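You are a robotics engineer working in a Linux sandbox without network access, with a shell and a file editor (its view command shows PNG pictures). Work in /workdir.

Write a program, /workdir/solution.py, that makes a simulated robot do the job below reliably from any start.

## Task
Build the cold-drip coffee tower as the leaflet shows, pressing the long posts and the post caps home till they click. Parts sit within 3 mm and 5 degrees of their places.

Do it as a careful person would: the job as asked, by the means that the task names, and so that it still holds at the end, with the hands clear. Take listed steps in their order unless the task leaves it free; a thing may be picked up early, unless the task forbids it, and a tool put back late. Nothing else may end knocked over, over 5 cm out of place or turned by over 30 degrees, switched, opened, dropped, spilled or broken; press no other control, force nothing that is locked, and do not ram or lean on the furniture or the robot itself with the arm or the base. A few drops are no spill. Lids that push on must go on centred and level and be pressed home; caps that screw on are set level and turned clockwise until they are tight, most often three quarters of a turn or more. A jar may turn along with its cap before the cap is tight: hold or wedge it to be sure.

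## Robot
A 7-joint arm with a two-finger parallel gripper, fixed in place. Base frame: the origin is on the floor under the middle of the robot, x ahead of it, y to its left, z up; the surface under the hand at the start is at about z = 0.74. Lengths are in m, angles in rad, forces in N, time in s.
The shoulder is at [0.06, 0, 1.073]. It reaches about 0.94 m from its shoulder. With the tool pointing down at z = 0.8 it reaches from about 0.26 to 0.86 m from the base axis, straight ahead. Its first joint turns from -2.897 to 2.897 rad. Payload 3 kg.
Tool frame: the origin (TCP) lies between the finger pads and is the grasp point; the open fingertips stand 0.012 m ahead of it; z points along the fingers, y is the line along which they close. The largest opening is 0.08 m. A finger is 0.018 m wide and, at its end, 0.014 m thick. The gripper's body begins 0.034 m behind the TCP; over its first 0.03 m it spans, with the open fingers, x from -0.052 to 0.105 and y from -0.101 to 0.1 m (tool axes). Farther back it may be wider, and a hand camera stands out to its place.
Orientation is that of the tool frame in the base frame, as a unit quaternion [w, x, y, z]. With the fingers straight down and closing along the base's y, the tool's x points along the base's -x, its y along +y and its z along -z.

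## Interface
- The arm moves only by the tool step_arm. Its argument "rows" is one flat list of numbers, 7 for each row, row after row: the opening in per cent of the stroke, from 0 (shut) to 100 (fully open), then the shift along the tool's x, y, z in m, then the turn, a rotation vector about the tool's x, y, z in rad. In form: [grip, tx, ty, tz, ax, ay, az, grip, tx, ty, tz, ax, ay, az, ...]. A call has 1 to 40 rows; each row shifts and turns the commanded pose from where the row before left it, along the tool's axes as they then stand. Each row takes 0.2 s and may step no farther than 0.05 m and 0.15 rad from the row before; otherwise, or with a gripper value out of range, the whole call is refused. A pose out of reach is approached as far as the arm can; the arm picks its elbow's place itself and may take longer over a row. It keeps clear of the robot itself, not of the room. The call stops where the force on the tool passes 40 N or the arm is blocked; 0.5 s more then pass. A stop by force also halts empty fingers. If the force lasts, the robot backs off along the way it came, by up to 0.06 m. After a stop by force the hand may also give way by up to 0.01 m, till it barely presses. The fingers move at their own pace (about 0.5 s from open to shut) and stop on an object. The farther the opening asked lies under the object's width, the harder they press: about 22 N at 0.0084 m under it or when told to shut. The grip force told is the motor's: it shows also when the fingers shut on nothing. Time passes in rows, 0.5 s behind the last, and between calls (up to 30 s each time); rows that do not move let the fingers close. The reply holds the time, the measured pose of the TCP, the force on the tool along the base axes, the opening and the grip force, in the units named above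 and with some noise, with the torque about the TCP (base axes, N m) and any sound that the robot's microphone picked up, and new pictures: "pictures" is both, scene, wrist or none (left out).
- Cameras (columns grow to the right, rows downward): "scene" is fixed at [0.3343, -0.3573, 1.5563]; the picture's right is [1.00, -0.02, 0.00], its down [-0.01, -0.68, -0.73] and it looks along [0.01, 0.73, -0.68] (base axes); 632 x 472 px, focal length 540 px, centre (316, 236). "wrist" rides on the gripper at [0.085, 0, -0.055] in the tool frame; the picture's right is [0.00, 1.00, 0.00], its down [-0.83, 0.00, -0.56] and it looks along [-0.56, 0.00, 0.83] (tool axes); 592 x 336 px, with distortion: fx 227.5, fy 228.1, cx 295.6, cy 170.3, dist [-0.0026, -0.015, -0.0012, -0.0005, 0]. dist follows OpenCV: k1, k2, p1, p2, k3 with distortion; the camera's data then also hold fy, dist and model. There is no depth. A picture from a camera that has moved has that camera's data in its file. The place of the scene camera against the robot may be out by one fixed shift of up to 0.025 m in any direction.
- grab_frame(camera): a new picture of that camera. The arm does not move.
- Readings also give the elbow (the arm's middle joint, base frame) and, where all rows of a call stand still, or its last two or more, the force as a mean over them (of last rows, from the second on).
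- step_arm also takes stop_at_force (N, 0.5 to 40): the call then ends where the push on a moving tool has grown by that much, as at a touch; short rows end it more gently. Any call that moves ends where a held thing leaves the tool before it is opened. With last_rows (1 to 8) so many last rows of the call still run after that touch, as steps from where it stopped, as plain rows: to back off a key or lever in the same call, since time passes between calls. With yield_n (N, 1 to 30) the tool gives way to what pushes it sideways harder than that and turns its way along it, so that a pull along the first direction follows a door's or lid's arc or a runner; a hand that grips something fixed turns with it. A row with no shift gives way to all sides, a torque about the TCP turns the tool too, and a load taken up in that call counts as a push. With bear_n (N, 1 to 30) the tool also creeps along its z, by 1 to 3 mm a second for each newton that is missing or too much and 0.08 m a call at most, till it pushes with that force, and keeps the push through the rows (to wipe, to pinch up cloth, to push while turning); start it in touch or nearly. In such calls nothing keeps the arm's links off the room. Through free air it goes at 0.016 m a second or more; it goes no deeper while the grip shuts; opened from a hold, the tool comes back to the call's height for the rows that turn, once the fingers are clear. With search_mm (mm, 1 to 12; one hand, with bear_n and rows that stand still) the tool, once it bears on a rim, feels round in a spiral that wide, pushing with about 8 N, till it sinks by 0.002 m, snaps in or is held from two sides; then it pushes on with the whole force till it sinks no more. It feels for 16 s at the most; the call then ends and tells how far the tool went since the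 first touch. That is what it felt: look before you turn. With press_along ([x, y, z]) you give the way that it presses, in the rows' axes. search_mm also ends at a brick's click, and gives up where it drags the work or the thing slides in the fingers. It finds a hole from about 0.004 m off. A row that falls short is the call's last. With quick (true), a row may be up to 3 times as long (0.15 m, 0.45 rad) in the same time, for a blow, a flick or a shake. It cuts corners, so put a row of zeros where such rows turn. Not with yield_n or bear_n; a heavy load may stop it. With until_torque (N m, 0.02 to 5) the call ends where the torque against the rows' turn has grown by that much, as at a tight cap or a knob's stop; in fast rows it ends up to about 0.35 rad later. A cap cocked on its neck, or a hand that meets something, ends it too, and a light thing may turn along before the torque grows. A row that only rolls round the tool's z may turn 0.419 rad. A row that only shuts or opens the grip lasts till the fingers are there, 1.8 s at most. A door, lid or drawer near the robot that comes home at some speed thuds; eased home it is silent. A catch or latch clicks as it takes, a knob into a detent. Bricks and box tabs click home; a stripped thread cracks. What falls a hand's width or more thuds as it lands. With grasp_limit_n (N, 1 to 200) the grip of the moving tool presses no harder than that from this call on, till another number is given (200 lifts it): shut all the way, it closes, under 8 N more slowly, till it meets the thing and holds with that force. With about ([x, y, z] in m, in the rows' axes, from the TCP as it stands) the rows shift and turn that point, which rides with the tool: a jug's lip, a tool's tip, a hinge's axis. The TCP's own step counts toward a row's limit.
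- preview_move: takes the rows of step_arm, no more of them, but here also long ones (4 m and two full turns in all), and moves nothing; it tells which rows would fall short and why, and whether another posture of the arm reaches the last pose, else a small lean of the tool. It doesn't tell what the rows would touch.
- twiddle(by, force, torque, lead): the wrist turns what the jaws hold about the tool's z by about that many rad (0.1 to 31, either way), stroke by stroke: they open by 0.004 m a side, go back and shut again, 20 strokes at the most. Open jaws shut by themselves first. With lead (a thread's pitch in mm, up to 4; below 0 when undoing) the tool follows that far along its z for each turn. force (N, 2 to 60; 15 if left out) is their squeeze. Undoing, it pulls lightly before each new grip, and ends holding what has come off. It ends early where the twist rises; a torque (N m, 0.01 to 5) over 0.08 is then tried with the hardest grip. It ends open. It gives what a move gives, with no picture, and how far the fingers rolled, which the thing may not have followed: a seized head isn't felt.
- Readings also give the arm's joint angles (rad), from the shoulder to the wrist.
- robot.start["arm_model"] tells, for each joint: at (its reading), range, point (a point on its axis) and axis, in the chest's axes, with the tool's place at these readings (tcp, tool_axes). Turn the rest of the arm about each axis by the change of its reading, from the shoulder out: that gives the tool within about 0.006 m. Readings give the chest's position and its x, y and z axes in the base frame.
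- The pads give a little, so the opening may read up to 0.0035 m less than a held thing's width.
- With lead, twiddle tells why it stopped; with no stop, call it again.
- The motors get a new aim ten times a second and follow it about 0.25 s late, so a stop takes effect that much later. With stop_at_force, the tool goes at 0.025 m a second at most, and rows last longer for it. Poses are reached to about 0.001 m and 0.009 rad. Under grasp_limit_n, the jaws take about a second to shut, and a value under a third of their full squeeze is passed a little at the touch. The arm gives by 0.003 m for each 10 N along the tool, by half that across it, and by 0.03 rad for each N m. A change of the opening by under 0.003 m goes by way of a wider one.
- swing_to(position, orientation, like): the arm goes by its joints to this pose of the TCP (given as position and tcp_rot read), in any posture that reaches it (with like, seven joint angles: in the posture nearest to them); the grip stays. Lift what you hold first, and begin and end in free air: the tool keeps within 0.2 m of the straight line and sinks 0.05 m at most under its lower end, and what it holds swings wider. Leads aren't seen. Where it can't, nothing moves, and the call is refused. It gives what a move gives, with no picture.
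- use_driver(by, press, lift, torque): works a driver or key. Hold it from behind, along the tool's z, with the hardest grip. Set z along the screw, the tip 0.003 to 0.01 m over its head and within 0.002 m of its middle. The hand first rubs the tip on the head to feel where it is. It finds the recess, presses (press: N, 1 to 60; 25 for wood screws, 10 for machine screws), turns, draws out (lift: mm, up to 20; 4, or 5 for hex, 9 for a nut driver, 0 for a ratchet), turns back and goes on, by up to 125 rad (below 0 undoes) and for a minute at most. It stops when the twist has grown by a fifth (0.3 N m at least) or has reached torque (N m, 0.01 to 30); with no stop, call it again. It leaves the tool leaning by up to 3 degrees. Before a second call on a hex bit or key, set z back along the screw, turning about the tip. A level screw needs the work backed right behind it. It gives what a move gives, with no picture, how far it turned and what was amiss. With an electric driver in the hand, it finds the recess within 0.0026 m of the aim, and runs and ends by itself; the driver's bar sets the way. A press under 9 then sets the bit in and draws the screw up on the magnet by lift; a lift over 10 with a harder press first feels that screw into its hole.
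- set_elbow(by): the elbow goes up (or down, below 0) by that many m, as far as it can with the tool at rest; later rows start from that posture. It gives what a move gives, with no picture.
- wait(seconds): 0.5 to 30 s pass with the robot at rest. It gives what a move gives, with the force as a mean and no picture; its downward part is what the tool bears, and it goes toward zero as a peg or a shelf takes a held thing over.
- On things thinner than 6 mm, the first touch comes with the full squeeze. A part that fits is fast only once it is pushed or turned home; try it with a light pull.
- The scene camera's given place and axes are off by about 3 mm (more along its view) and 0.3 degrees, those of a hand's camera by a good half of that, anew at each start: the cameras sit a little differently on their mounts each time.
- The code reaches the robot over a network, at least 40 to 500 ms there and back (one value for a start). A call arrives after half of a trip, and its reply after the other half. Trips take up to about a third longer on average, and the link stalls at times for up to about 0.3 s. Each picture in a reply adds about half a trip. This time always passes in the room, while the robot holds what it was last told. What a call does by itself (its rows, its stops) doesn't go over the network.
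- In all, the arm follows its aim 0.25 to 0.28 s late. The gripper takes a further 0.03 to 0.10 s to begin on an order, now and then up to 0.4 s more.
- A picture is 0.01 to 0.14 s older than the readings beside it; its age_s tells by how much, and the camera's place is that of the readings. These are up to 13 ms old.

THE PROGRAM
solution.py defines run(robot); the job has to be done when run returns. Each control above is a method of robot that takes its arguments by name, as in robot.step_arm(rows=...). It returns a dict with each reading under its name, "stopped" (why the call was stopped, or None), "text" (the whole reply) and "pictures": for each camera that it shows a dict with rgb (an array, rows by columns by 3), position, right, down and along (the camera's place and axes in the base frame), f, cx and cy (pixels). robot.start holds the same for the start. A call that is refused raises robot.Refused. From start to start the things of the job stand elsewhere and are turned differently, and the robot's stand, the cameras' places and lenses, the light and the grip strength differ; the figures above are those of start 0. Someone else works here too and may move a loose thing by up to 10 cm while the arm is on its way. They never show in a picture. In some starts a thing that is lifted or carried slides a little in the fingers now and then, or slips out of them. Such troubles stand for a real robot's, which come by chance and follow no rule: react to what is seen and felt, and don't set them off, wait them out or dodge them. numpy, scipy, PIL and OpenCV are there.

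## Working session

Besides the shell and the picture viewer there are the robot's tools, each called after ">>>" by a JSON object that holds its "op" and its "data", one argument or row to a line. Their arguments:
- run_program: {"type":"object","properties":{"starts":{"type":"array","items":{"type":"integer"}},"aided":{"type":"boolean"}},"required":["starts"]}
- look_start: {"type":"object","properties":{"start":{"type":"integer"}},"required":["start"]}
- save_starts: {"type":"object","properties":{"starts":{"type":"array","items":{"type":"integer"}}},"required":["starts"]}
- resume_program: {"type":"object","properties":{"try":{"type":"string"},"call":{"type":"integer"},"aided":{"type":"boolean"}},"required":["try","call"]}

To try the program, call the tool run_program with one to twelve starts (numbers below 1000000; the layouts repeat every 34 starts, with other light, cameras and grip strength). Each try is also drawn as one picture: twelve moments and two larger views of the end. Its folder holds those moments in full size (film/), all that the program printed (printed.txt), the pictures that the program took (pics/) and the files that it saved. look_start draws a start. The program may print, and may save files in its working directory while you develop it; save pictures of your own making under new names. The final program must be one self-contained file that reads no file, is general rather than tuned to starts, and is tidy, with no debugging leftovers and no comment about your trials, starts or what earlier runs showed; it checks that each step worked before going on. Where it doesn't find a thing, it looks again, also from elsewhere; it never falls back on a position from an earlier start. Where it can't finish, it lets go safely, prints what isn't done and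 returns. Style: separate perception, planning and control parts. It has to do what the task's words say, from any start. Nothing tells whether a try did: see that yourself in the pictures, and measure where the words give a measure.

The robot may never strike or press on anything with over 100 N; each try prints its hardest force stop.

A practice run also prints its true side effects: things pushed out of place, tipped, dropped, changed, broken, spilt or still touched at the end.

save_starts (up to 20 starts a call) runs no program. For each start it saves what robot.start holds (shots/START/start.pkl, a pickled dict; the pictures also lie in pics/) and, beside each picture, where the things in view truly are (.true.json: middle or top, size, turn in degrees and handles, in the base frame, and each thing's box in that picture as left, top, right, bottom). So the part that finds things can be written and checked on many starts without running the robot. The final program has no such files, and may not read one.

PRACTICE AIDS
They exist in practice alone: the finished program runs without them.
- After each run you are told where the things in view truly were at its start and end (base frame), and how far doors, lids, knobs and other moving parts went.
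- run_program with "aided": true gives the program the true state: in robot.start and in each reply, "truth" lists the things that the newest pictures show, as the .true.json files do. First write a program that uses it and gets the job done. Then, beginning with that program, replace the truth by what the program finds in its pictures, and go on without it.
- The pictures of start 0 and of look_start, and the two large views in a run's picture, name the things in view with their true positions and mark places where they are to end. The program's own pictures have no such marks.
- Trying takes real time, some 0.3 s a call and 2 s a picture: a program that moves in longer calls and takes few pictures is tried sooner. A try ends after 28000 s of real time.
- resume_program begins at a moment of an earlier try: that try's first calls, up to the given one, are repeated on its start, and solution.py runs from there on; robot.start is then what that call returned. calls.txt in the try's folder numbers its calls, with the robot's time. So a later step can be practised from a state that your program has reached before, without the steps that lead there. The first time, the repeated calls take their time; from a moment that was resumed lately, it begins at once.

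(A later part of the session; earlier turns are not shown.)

View /workdir/view/a.png

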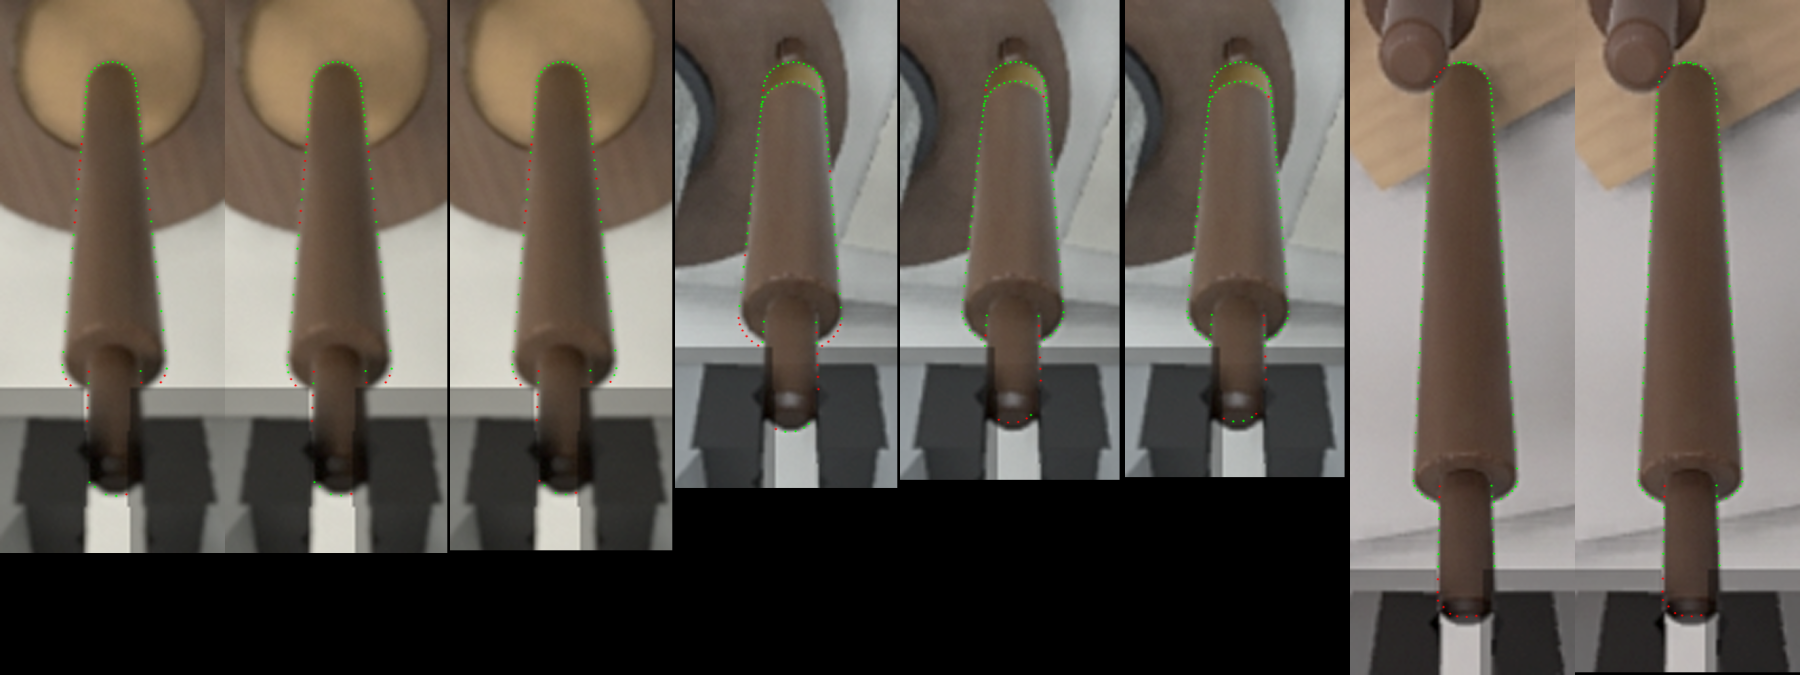

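```bash
cd /workdir; ls; wc -l src/*.py; cat src/a_geom.py src/b_shape.py src/c_kit.py
```

```text
dev
pics
runs
shots
solution.py
src
src_026
src_031
start0
view
  115 src/a_geom.py
   85 src/b_shape.py
  185 src/c_kit.py
  175 src/d_view.py
  467 src/e_find.py
  469 src/f_plan.py
  127 src/g_arm.py
  430 src/h_job.py
 2053 total
"""Builds the cold-drip coffee tower in the order of its leaflet.

Sections: geometry, the kit, perception, planning, control, the job.
"""
from contextlib import suppress
from copy import copy
from dataclasses import dataclass, field, replace
from functools import cached_property, lru_cache
from itertools import chain, combinations, product

import cv2
import numpy as np
from scipy import ndimage
from scipy.spatial import KDTree
from scipy.spatial.distance import cdist
from scipy.spatial.transform import Rotation

# ============================================================== geometry

MM = 1e-3
DEG = np.pi / 180
UP = np.array([0.0, 0.0, 1.0])


def rotation(vector):
    return cv2.Rodrigues(np.asarray(vector, float))[0]


def turn_of(matrix):
    return Rotation.from_matrix(matrix).as_rotvec()


def norm(v):
    return float(np.vdot(v, v)) ** 0.5


def unit(v):
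    v = np.asarray(v, float)
    return v / (max(norm(v), 1e-12) if v.ndim == 1 else np.linalg.norm(v, axis=-1, keepdims=True).clip(1e-12))


def cross(a, b):
    return np.array([a[1] * b[2] - a[2] * b[1], a[2] * b[0] - a[0] * b[2], a[0] * b[1] - a[1] * b[0]])


def wrap(angle, period=2 * np.pi):
    return (angle + period / 2) % period - period / 2


def heading(angle):
    return np.array([np.cos(angle), np.sin(angle), 0.0])


def swing_between(a, b):
    """The least rotation that takes the unit vector a to b."""
    axis = np.cross(a, b)
    return rotation(unit(axis) * np.arctan2(norm(axis), a @ b))


class Pose:
    """A rigid placement: rotation matrix R and origin p."""

    def __init__(self, p=(0, 0, 0), R=None):
        self.p = np.array(p, float)
        self.R = np.eye(3) if R is None else np.array(R, float)

    def __matmul__(self, other):
        return Pose(self.R @ other.p + self.p, self.R @ other.R)

    def __call__(self, points):
        return np.asarray(points) @ self.R.T + self.p

    def inverse(self):
        return Pose(-self.R.T @ self.p, self.R.T)

    def shifted(self, by):
        return Pose(self.p + by, self.R)

    def nudged(self, six):
        """Shifted and turned in its own axes."""
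        return self @ Pose(six[:3], rotation(six[3:6]))

    @property
    def axis(self):
        return self.R[:, 2]

    @property
    def yaw(self):
        return float(np.arctan2(self.R[1, 0], self.R[0, 0]))

    @property
    def lean(self):
        return float(np.arctan2(np.hypot(self.R[0, 2], self.R[1, 2]), self.R[2, 2]))


def standing(point, yaw=0.0):
    return Pose(point, rotation(UP * yaw))


def pointing(point, axis):
    return Pose(point, swing_between(UP, unit(axis + 1e-9 * heading(0))))


def hand_down(yaw, pitch=0.0):
    """The tool pointing down, its camera looking toward yaw; a pitch above zero swings the fingers that way."""
    cy, sy, cp, sp = np.cos(yaw), np.sin(yaw), np.cos(pitch), np.sin(pitch)
    return np.array([[-cy * cp, -sy, cy * sp], [-sy * cp, cy, sy * sp], [-sp, 0, -cp]])


def between(a, b, share):
    return Pose(a.p + share * (b.p - a.p), a.R @ rotation(share * turn_of(a.R.T @ b.R)))


def flat(v):
    return np.asarray(v) * [1, 1, 0]


# ============================================================== the kit

class Lathe:
    """A solid of revolution. Its section is a closed polygon of (radius, height) corners in mm, counter-clockwise.

    Its edges in a picture are its silhouettes and the rings at the corners listed in marks.
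    """

    def __init__(self, section, marks=(), centre=(0, 0, 0), clear=False, hollow=False):
        self.corners = np.array(section, float) * MM
        self.marks, self.clear, self.hollow = marks, clear, hollow
        self.centre = np.array(centre, float) * MM
        sides = np.roll(self.corners, -1, 0) - self.corners
        self.normals = unit(np.c_[sides[:, 1], -sides[:, 0]])
        self.low, self.high = self.corners[:, 1].min(), self.corners[:, 1].max()
        self.radius = self.corners[:, 0].max()
        self.cell = 0.25 * MM
        cells = np.round((self.corners - [0, self.low]) / self.cell).astype(np.int32) + [0, 4]
        filled = np.zeros((cells[:, 1].max() + 5, cells[:, 0].max() + 5), np.uint8)
        self.filled = cv2.erode(cv2.fillPoly(filled, [cells], 1), np.ones((3, 3), np.uint8)) > 0

    def hides(self, points, eye):
        """Which of the points lie behind this solid, seen from the eye."""
        if self.clear or self.hollow:
            return np.zeros(len(points), bool)
        start = points - self.centre
        ray = unit(eye - points)
        flat = np.maximum((ray[:, :2] ** 2).sum(1), 1e-9)
        mid = -(start[:, :2] * ray[:, :2]).sum(1) / flat
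        half = np.sqrt(np.maximum(mid ** 2 - ((start[:, :2] ** 2).sum(1) - self.radius ** 2) / flat, 0))
        rise = np.where(np.abs(ray[:, 2]) < 1e-6, 1e-6, ray[:, 2])
        ends = np.sort([(self.low - start[:, 2]) / rise, (self.high - start[:, 2]) / rise], 0)
        first = np.maximum(np.maximum(mid - half, ends[0]), 0)
        last = np.minimum(np.minimum(mid + half, ends[1]), np.linalg.norm(eye - points, axis=1))
        hidden = np.zeros(len(points), bool)
        met = last > first
        along = first[met, None] + (last - first)[met, None] * np.linspace(0.02, 0.98, 24)
        path = start[met, None] + along[..., None] * ray[met, None]
        row = np.clip((path[..., 2] - self.low) / self.cell + 4.5, 0, self.filled.shape[0] - 1).astype(int)
        col = np.clip(np.hypot(path[..., 0], path[..., 1]) / self.cell + 0.5, 0, self.filled.shape[1] - 1).astype(int)
        hidden[met] = self.filled[row, col].any(1)
        return hidden

    def edges(self, eye, spacing):
        """Points on the edges seen from the eye, their tangents and the outward directions there."""
        eye = eye - self.centre
        found = []
        for i, (r, z) in enumerate(self.corners):
            before, after = self.normals[i - 1], self.normals[i]
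            r1, z1 = self.corners[(i + 1) % len(self.corners)]
            convex = before[0] * after[1] - before[1] * after[0] > 0
            if r > 0 and (i in self.marks or (convex and not self.hollow)):
                angle = np.linspace(0, 2 * np.pi, max(12, int(2 * np.pi * r / spacing)), endpoint=False)
                out = np.c_[np.cos(angle), np.sin(angle), 0 * angle]
                ring = r * out + z * UP
                facing = [((n[0] * out + n[1] * UP) * (eye - ring)).sum(1) > 0 for n in (before, after)]
                keep = facing[0] ^ facing[1]
                if i in self.marks:
                    keep = facing[0] | facing[1] | self.clear
                both = before + after
                found.append((ring[keep], np.cross(UP, out)[keep], (both[0] * out + both[1] * UP)[keep]))
            if after[0] > 0.05 and max(r, r1) > 0 and not self.hollow:
                cosine = (r + after[1] / after[0] * (z - eye[2])) / max(np.hypot(*eye[:2]), 1e-9)
                if abs(cosine) < 1:
                    for side in (-1, 1):
                        out = heading(np.arctan2(eye[1], eye[0]) + side * np.arccos(cosine))
                        a, b = r * out + z * UP, r1 * out + z1 * UP
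                        count = max(1, int(norm(np.cross(b - a, unit(eye - a))) / spacing))
                        line = a + (np.arange(count)[:, None] + 0.5) / count * (b - a)
                        found.append((line, np.tile(unit(b - a), (count, 1)),
                                      np.tile(after[0] * out + after[1] * UP, (count, 1))))
        points, tangents, outward = (np.vstack(column) for column in zip(*found))
        return points + self.centre, tangents, outward


def solid(*outer, **options):
    """A lathe that is filled up to its axis, from its outer corners, bottom to top."""
    return Lathe([*outer, (0, outer[-1][1]), (0, outer[0][1])], **options)


def bore(radius, top, centre):
    """The mouth of a hole."""
    return Lathe([(radius + 1, top), (radius, top), (radius, top - 1)], marks=(1,), centre=centre, hollow=True)


@dataclass
class Hold:
    """Where the fingers take a part, in mm: how low on it they reach, its width there, and how far off its axis."""
    height: float
    width: float
    offset: float = 0


@dataclass(eq=False)
class Kind:
    """One sort of part. Its measures are in mm, heights counted from its foot.

    rings are circles (radius, height) that stand out in a picture from above, and
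    patches are areas (inner radius, outer radius, height, tint) of a known colour.
    """
    name: str
    count: int
    lathes: list
    patches: list
    rings: list = ()
    usual: float = 0    # the score that its rings and patches usually reach
    raised: float = 0   # how far its foot stands over the table before it is used
    entry: float = 0    # how deep it sinks into its seat
    holds: tuple = ()   # for when it stands upright
    spare: tuple = ()   # more holds, for when it has fallen over

    @property
    def height(self):
        return max(lathe.high for lathe in self.lathes)

    @property
    def radius(self):
        return max(lathe.radius for lathe in self.lathes)

    @property
    def stands(self):
        """Whether it can stand on the table by itself."""
        return self.corners[0, 0] > 8 * MM

    @property
    def tints(self):
        return {tint for *_, tint in self.patches}

    @cached_property
    def corners(self):
        return np.vstack([lathe.corners for lathe in self.lathes if not lathe.hollow])

    def hull(self, count):
        """Rings of that many points round its corners."""
        return np.array([r * heading(2 * np.pi * k / count) + z * UP for r, z in self.corners if r for k in range(count)])


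# Tints against the white table: lightness, red over blue, and green over both, as logarithms.
WALNUT, CORK, BRASS = (-1.22, 0.47, -0.04), (-0.47, 0.57, 0.05), (-0.6, 0.9, 0.25)
BLACK, STEEL, MESH = (-1.5, -0.06, -0.02), (-0.59, -0.05, -0.01), (-0.24, 0.04, 0.01)
GLASS, DEEP_GLASS, COLLAR = (-0.22, -0.05, 0.02), (-0.41, -0.04, 0.02), (-1.0, -0.04, 0.0)

SOCKETS = np.array([66 * heading(k * 120 * DEG) for k in range(3)])

BASE = Kind('tower base', 1,
            [Lathe([(84, 3), (84, 22), (39.8, 22), (39.8, 17), (0, 17), (0, 3)]), *(bore(5.1, 22, s) for s in SOCKETS)],
            rings=[(84, 20), (39, 20)], usual=0.55, patches=[(44, 78, 20, WALNUT), (0, 34, 20, CORK)])
SHELF = Kind('round shelf', 2,
             [Lathe([(84, 0), (84, 12), (28.3, 12), (28.3, 0)]), *(bore(5.7, 12, s) for s in SOCKETS)],
             rings=[(84, 8), (28, 8)], usual=0.68, patches=[(34, 78, 8, WALNUT)], holds=(Hold(2.5, 55.7, -56.2), Hold(2.5, 55.7, 56.2)), entry=25)
LONG_POST = Kind('long post', 3,
                 [solid((3.8, 0), (5, 1.5), (5, 13), (10, 13), (10, 164), (5, 164), (5, 187), (3.3, 189))],
                 patches=[(0, 5, 45, WALNUT), (0, 5, 95, WALNUT), (0, 5, 155, WALNUT)],
                 raised=5, entry=13, holds=(Hold(165, 10),), spare=tuple(Hold(z, 20) for z in (16, 40, 65, 90, 115, 143)))
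SHORT_POST = Kind('short post', 3,
                  [solid((10, 0), (10, 16), (10, 106), (5, 106), (5, 127), (3.3, 129), marks=(1,))],
                  patches=[(0, 5, 32, WALNUT), (0, 5, 82, WALNUT)],
                  raised=18, entry=13, holds=(Hold(108, 10),), spare=tuple(Hold(z, 20) for z in (4, 25, 45, 65, 86)))
NEEDLE = Kind('valve needle', 1, [solid((0.5, 0), (3, 9), (3, 109), (8, 109), (8, 126.5), (7, 127.5))],
              patches=[(0, 5, 116, BRASS)], raised=4, entry=107, holds=(Hold(111, 16),),
              spare=tuple(Hold(z, 6) for z in (30, 60, 88)))
CAP = Kind('post cap', 3, [solid((10, 0), (10, 16.4), (5.1, 22))],
           rings=[(10, 8)], usual=0.25, patches=[(0, 7, 8, BRASS)], holds=(Hold(3, 20),), entry=11)
FILTER = Kind('filter disc', 1, [solid((21, 0), (22, 1.5), (22, 5), (2.5, 5), (2.5, 44), (7, 44), (7, 57.5))],
              rings=[(22, 4), (7, 50)], usual=0.26, patches=[(8, 18, 4, MESH)], holds=(Hold(51, 14),), entry=67)
SHOWER_LID = Kind('shower lid', 1,
                  [Lathe([(22, 0), (23, 1.5), (23, 7), (28, 7), (28, 19), (25, 19), (21, 3), (0, 3), (0, 0)], marks=(5,))],
                  rings=[(24.5, 20)], usual=0.55, patches=[(0, 20, 14, STEEL)], holds=(Hold(8, 56),), entry=7)
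FUNNEL_LID = Kind('funnel lid', 1, [solid((20, 0), (22, 2), (22, 8), (27.8, 8), (27.8, 19), (26.8, 20))],
                  rings=[(28, 14)], usual=0.65, patches=[(0, 23, 14, BLACK)], holds=(Hold(9, 55),), entry=8)
FLASK_LID = Kind('flask lid', 1, [solid((20, 0), (22, 2), (22, 8), (28.8, 8), (28.8, 19), (27.8, 20)), bore(4.5, 20, (0, 0, 0))],
                 rings=[(29, 14)], usual=0.62, patches=[(7, 24, 14, WALNUT)], holds=(Hold(9, 57),), entry=8)
CARAFE = Kind('glass carafe', 1,
              [solid((36, 0), (38.8, 3), (38.8, 52), (32, 70), (25.8, 86.3), (25.8, 105), marks=(5,), clear=True)],
              rings=[(38, 4), (38.8, 50), (25, 100)], usual=0.35, patches=[(0, 30, 50, GLASS)], holds=(Hold(91, 51.6),), entry=5)
CYLINDER = Kind('grounds cylinder', 1,
                [Lathe([(34, 17.6), (34, 25.3), (27.6, 25.3), (27.6, 17.6)]),
                 solid((27.5, 25.3), (27.5, 74.6), marks=(1,), clear=True)],
                rings=[(34, 20), (27, 75)], usual=0.33, patches=[(28, 33, 20, COLLAR), (0, 20, 50, DEEP_GLASS)],
                entry=17.5, holds=(Hold(58, 55),), spare=(Hold(28, 55), Hold(43, 55)))
FLASK = Kind('water flask', 1,
             [Lathe([(34.1, 15.3), (34.1, 21), (27.5, 21), (27.5, 15.3)]),
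              solid((27.7, 21), (33.5, 27), (41.2, 38), (45.7, 48), (45.5, 58), (44.1, 68), (36.4, 78), (27.2, 87.7),
                    (27.2, 104.6), marks=(8,), clear=True)],
             rings=[(34, 20), (45.7, 50), (26.5, 100)], usual=0.26, patches=[(0, 38, 50, GLASS)], holds=(Hold(90, 54.4),), entry=15.3)

KINDS = [BASE, SHELF, LONG_POST, SHORT_POST, FLASK, CARAFE, CYLINDER,
         FUNNEL_LID, FLASK_LID, SHOWER_LID, FILTER, NEEDLE, CAP]
RACK_SLOTS = [(LONG_POST, -38, 56), (LONG_POST, 22, 56), (LONG_POST, 82, 56),
              (SHORT_POST, -56, 0), (SHORT_POST, 0, 0), (SHORT_POST, 56, 0), (NEEDLE, 109, 0)]
RACK_TOP = np.array([(u, v, 18, 22) for u in np.linspace(-60, 115, 8) for v in (-6, 27, 60)] + [(109, 0, 52, 9)])
TABLE = 0.74
STROKE = 0.08
UPRIGHT = 12 * DEG


@dataclass(eq=False)
class Part:
    kind: Kind
    pose: Pose            # of its foot
    slot: tuple = None    # its place in the rack, while it stands there
    staged: bool = False  # whether the hand has already put it in a better place

    @property
    def middle(self):
        return self.pose(UP * self.kind.height / 2)

    @property
    def upright(self):
        return self.pose.lean < UPRIGHT

    @property
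    def lowest(self):
        return self.pose.p[2] + (self.kind.corners @ [-np.sin(self.pose.lean), np.cos(self.pose.lean)]).min()


def racked(rack, slots):
    return [Part(kind, rack @ Pose(np.array([u, v, kind.raised]) * MM), (kind, u, v)) for kind, u, v in slots]


@dataclass
class Step:
    """One line of the leaflet: a kind goes on the part that guides it, its foot that many mm over the table."""
    kind: Kind
    guide: Kind
    height: float
    socket: bool = False
    clicks: bool = False
    drop: float = 1.5   # how far over its seat it is let go, to settle by its own weight


LEAFLET = [*[Step(LONG_POST, BASE, 9.5, socket=True, clicks=True, drop=3)] * 3,
           Step(CARAFE, BASE, 17.2),
           Step(FUNNEL_LID, CARAFE, 114.2),
           Step(SHELF, LONG_POST, 172.5),
           Step(CYLINDER, SHELF, 166.5),
           Step(FILTER, CYLINDER, 174, drop=18),
           Step(SHOWER_LID, CYLINDER, 234.5),
           *[Step(SHORT_POST, SHELF, 184.2, socket=True)] * 3,
           Step(SHELF, SHORT_POST, 289.8),
           *[Step(CAP, SHELF, 301.5, socket=True, clicks=True, drop=0)] * 3,
           Step(FLASK, SHELF, 285.7),
           Step(FLASK_LID, FLASK, 382.3),
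           Step(NEEDLE, FLASK_LID, 295)]


def steps_left(tower):
    left = list(LEAFLET)
    for part in tower[1:]:
        left.remove(next(step for step in left if step.kind is part.kind))
    return left


def seats(step, tower):
    """The free places in the tower for the part of this step."""
    guides = [part.pose for part in tower if part.kind is step.guide]
    yaw = tower[0].pose.yaw
    if step.kind is SHELF:
        places = [np.mean([post.p for post in guides], 0)]
        yaw += np.mean([wrap(np.arctan2(*(post.p - places[0])[1::-1]) - yaw, 120 * DEG) for post in guides])
    else:
        places = guides[-1](SOCKETS * MM) if step.socket else [guides[-1].p]
    poses = [standing(flat(place) + (TABLE + step.height * MM) * UP, yaw) for place in places]
    return [pose for pose in poses if not any(part.kind is step.kind and norm(part.pose.p - pose.p) < 0.02 for part in tower)]


def sits_at(part, pose):
    return norm(part.pose.p - pose.p) < 2.7 * MM and part.pose.lean < 4 * DEG
```

```bash
cd /workdir; cat src/d_view.py
```

```text
# ============================================================== perception

class View:
    """A picture with its camera. A hand camera's view also knows the tool's pose and the fingers in it."""

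    def __init__(self, picture, tool=None, opening=None):
        left, _, right = np.linalg.svd(np.array([picture['right'], picture['down'], picture['along']]).T)
        self.given = Pose(picture['position'], left @ right)
        self.camera = self.given
        self.tool, self.opening = tool, opening
        self.focal = np.array([picture['f'], picture.get('fy', picture['f'])])
        self.middle = np.array([picture['cx'], picture['cy']])
        self.dist = np.array(picture.get('dist', np.zeros(5)), float)
        self.rgb = np.asarray(picture['rgb'])
        self.usable = np.zeros(self.rgb.shape[:2], np.uint8)
        self.usable[3:-3, 3:-3] = 1
        if tool is not None:
            self.mask_fingers()

    @cached_property
    def light(self):
        return cv2.GaussianBlur((np.float32(self.rgb) / 255) ** 1.7, (0, 0), 0.7)

    @cached_property
    def tint(self):
        """Each pixel's colour against the white of the table."""
        colours = np.float32(self.rgb[self.usable > 0])
        level = colours.sum(1)
        white = np.median(colours[level >= np.percentile(level, 75)], 0)
        ratio = np.log((cv2.GaussianBlur(np.float32(self.rgb), (0, 0), 0.8) + 1) / (white + 1))
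        return (ratio @ np.array([[1 / 3, 1, -0.5], [1 / 3, 0, 1], [1 / 3, -1, -0.5]])).astype(np.float32)

    def mask_fingers(self):
        to_camera = self.given.inverse() @ self.tool
        pad = [(x, y, z) for x in (-11, 11) for y in (-0.5, 16) for z in (-8, 14)]
        shank = [(x, y, z) for x in (-12, 12) for y, z in ((8, -4), (17, -4), (12, -22), (29, -22), (12, -40), (29, -40))]
        for side in (-1, 1):
            for piece in (pad, shank):
                corners = (np.array(piece) * MM + [0, self.opening / 2, 0]) * [1, side, 1]
                hull = cv2.convexHull(self.pixels(to_camera(corners)).round().astype(np.int32))
                cv2.fillConvexPoly(self.usable, hull, 0)

    def pixels(self, q):
        """Pixels of points given in the camera's axes. Points far outside the field land outside the picture."""
        xy = q[..., :2] / np.maximum(q[..., 2:], 1e-3)
        x, y = xy[..., 0], xy[..., 1]
        r = np.minimum(x * x + y * y, 3.0)
        k1, k2, p1, p2, k3 = self.dist
        gain = 1 + r * (k1 + r * (k2 + r * k3))
        inside = x * x + y * y < 3.0
        bent = np.stack([x * gain + inside * (2 * p1 * x * y + p2 * (r + 2 * x * x)),
                         y * gain + inside * (2 * p2 * x * y + p1 * (r + 2 * y * y))], -1)
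        return bent * self.focal + self.middle

    def project(self, points):
        return self.pixels(self.camera.inverse()(points))

    def rays(self, pixels):
        matrix = np.array([[self.focal[0], 0, self.middle[0]], [0, self.focal[1], self.middle[1]], [0, 0, 1]])
        xy = cv2.undistortPoints(np.array(pixels, float).reshape(-1, 1, 2), matrix, self.dist)[:, 0]
        return unit(np.c_[xy, np.ones(len(xy))] @ self.camera.R.T)

    def sees(self, pixels):
        return sample(self.usable, pixels, cv2.INTER_NEAREST) > 0


def sample(image, pixels, how=cv2.INTER_LINEAR):
    """The image's values at an array of pixels of any shape."""
    flat = np.clip(pixels.reshape(-1, 2), -1e4, 1e4).astype(np.float32)
    count = len(flat)
    grid = np.resize(flat, (count // 1024 + 1, 1024, 2)) if count else np.zeros((1, 1, 2), np.float32)
    values = cv2.remap(image, grid, None, how)
    return values.reshape(-1, *image.shape[2:])[:count].reshape(*pixels.shape[:-1], *image.shape[2:])


@dataclass
class Trace:
    """A shape's expected edge points in one view, and where the picture has an edge near each."""
    points: np.ndarray
    normals: np.ndarray
    pixels: np.ndarray
    found: np.ndarray = None
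    strength: np.ndarray = None


def outline(view, lathes, in_camera, screens=(), gap=2.5):
    """The visible edge points of lathes that have the given pose in the camera's axes.

    screens are pairs (lathes, pose in the camera's axes) of other things that may stand in front.
    """
    eye = in_camera.inverse().p
    spacing = gap * max(norm(eye - lathes[0].centre - UP * lathes[0].high / 2), 0.06) / view.focal[0]
    points, tangents, outward = (np.vstack(c) for c in zip(*(lathe.edges(eye, spacing) for lathe in lathes)))
    keep = view.sees(view.pixels(in_camera(points)))
    for lathe in lathes:
        keep[keep] = ~lathe.hides(points[keep], eye)
    for others, pose in screens:
        there = pose.inverse()
        for lathe in others:
            keep[keep] = ~lathe.hides((there @ in_camera)(points[keep]), there.p)
    points, tangents, outward = points[keep], tangents[keep], outward[keep]
    pixels = view.pixels(in_camera(points))
    along = unit(view.pixels(in_camera(points + 1e-4 * tangents)) - pixels)
    normals = np.c_[along[:, 1], -along[:, 0]]
    flip = ((view.pixels(in_camera(points + 1e-4 * outward)) - pixels) * normals).sum(1) < 0
    normals[flip] *= -1
    return Trace(points, normals, pixels)


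def match_edges(view, trace, reach):
    """Finds the clearest edge across each point of the trace, within reach pixels."""
    steps = np.arange(-reach - 1.5, reach + 1.51, 0.5)
    along = trace.normals[:, ::-1] * [1, -1]
    spots = trace.pixels[:, None] + steps[:, None] * trace.normals[:, None]
    profile = sum(sample(view.light, spots + k * along[:, None], cv2.INTER_CUBIC) for k in (-0.8, 0.8)) / 2
    level = 1.2 * (np.maximum(profile.mean(1, keepdims=True), 0) + 0.03) ** 0.7
    slope = np.linalg.norm((profile[:, 4:] - profile[:, :-4]) / level, axis=2)
    slope *= view.sees(spots[:, 4:]) & view.sees(spots[:, :-4])
    middle, offsets = slope[:, 1:-1], steps[3:-3]
    peak = (middle >= slope[:, :-2]) & (middle > slope[:, 2:]) & (slope[:, :-2] > 0) & (slope[:, 2:] > 0)
    best = np.argmax(peak * np.sqrt(middle) * np.exp(-0.5 * (offsets / reach) ** 2), 1)
    rows = np.arange(len(best))
    a, b, c = (slope[rows, best + k] for k in range(3))
    offset = offsets[best] + 0.25 * (a - c) / np.minimum(a - 2 * b + c, -1e-9) * peak[rows, best]
    trace.found = trace.pixels + offset[:, None] * trace.normals
    trace.strength = b * peak[rows, best]


@dataclass
class Fit:
    x: np.ndarray
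    support: float
    count: int
    spread: np.ndarray
    traces: list = field(default_factory=list)


FAINT_EDGE = 0.035


def fit_edges(sightings, sigma, reaches):
    """Finds the parameters for which modelled edges lie on the pictures' edges.

    A sighting is (view, lathes, placing, screens); placing(x) is the lathes' pose in the camera's axes.
    sigma is the spread expected of each parameter. One more, by how much the edges look too far out, is added.
    """
    sigma = np.append(sigma, 0.5)
    x = np.zeros(len(sigma))

    def misses(x):
        return np.concatenate([((view.pixels(placing(x[:-1])(t.points)) - t.found) * t.normals).sum(1) + x[-1]
                               for (view, _, placing, _), t in zip(sightings, traces)])

    for reach in reaches:
        traces = [outline(view, lathes, placing(x[:-1]), screens) for view, lathes, placing, screens in sightings]
        if sum(len(t.points) for t in traces) < 8:
            return Fit(x[:-1], 0.0, 0, sigma[:-1])
        for (view, *_), trace in zip(sightings, traces):
            trace.pixels += x[-1] * trace.normals
            match_edges(view, trace, reach)
        strength = np.concatenate([t.strength for t in traces])
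        trust = np.clip((strength - FAINT_EDGE) / 0.15, 0, 1)
        miss = misses(x)
        slopes = np.array([(misses(x + 1e-3 * step) - miss) / 1e-3 for step in np.diag(sigma)]).T
        move = np.zeros(len(x))
        for scale in np.geomspace(reach, max(0.25 * reach, 0.45), 5):
            weight = trust / (1 + ((miss + slopes @ move) / scale) ** 2) ** 2
            normal = slopes.T @ (weight[:, None] * slopes) + np.eye(len(x))
            move = -np.linalg.solve(normal, slopes.T @ (weight * miss) + x / sigma)
        x = x + move * sigma
    good = (np.abs(miss + slopes @ move) < 1.0) & (strength > FAINT_EDGE)
    spread = np.sqrt(np.diag(np.linalg.inv(normal))) * sigma
    return Fit(x[:-1], float(good.mean()), len(good), spread[:-1], traces)
```

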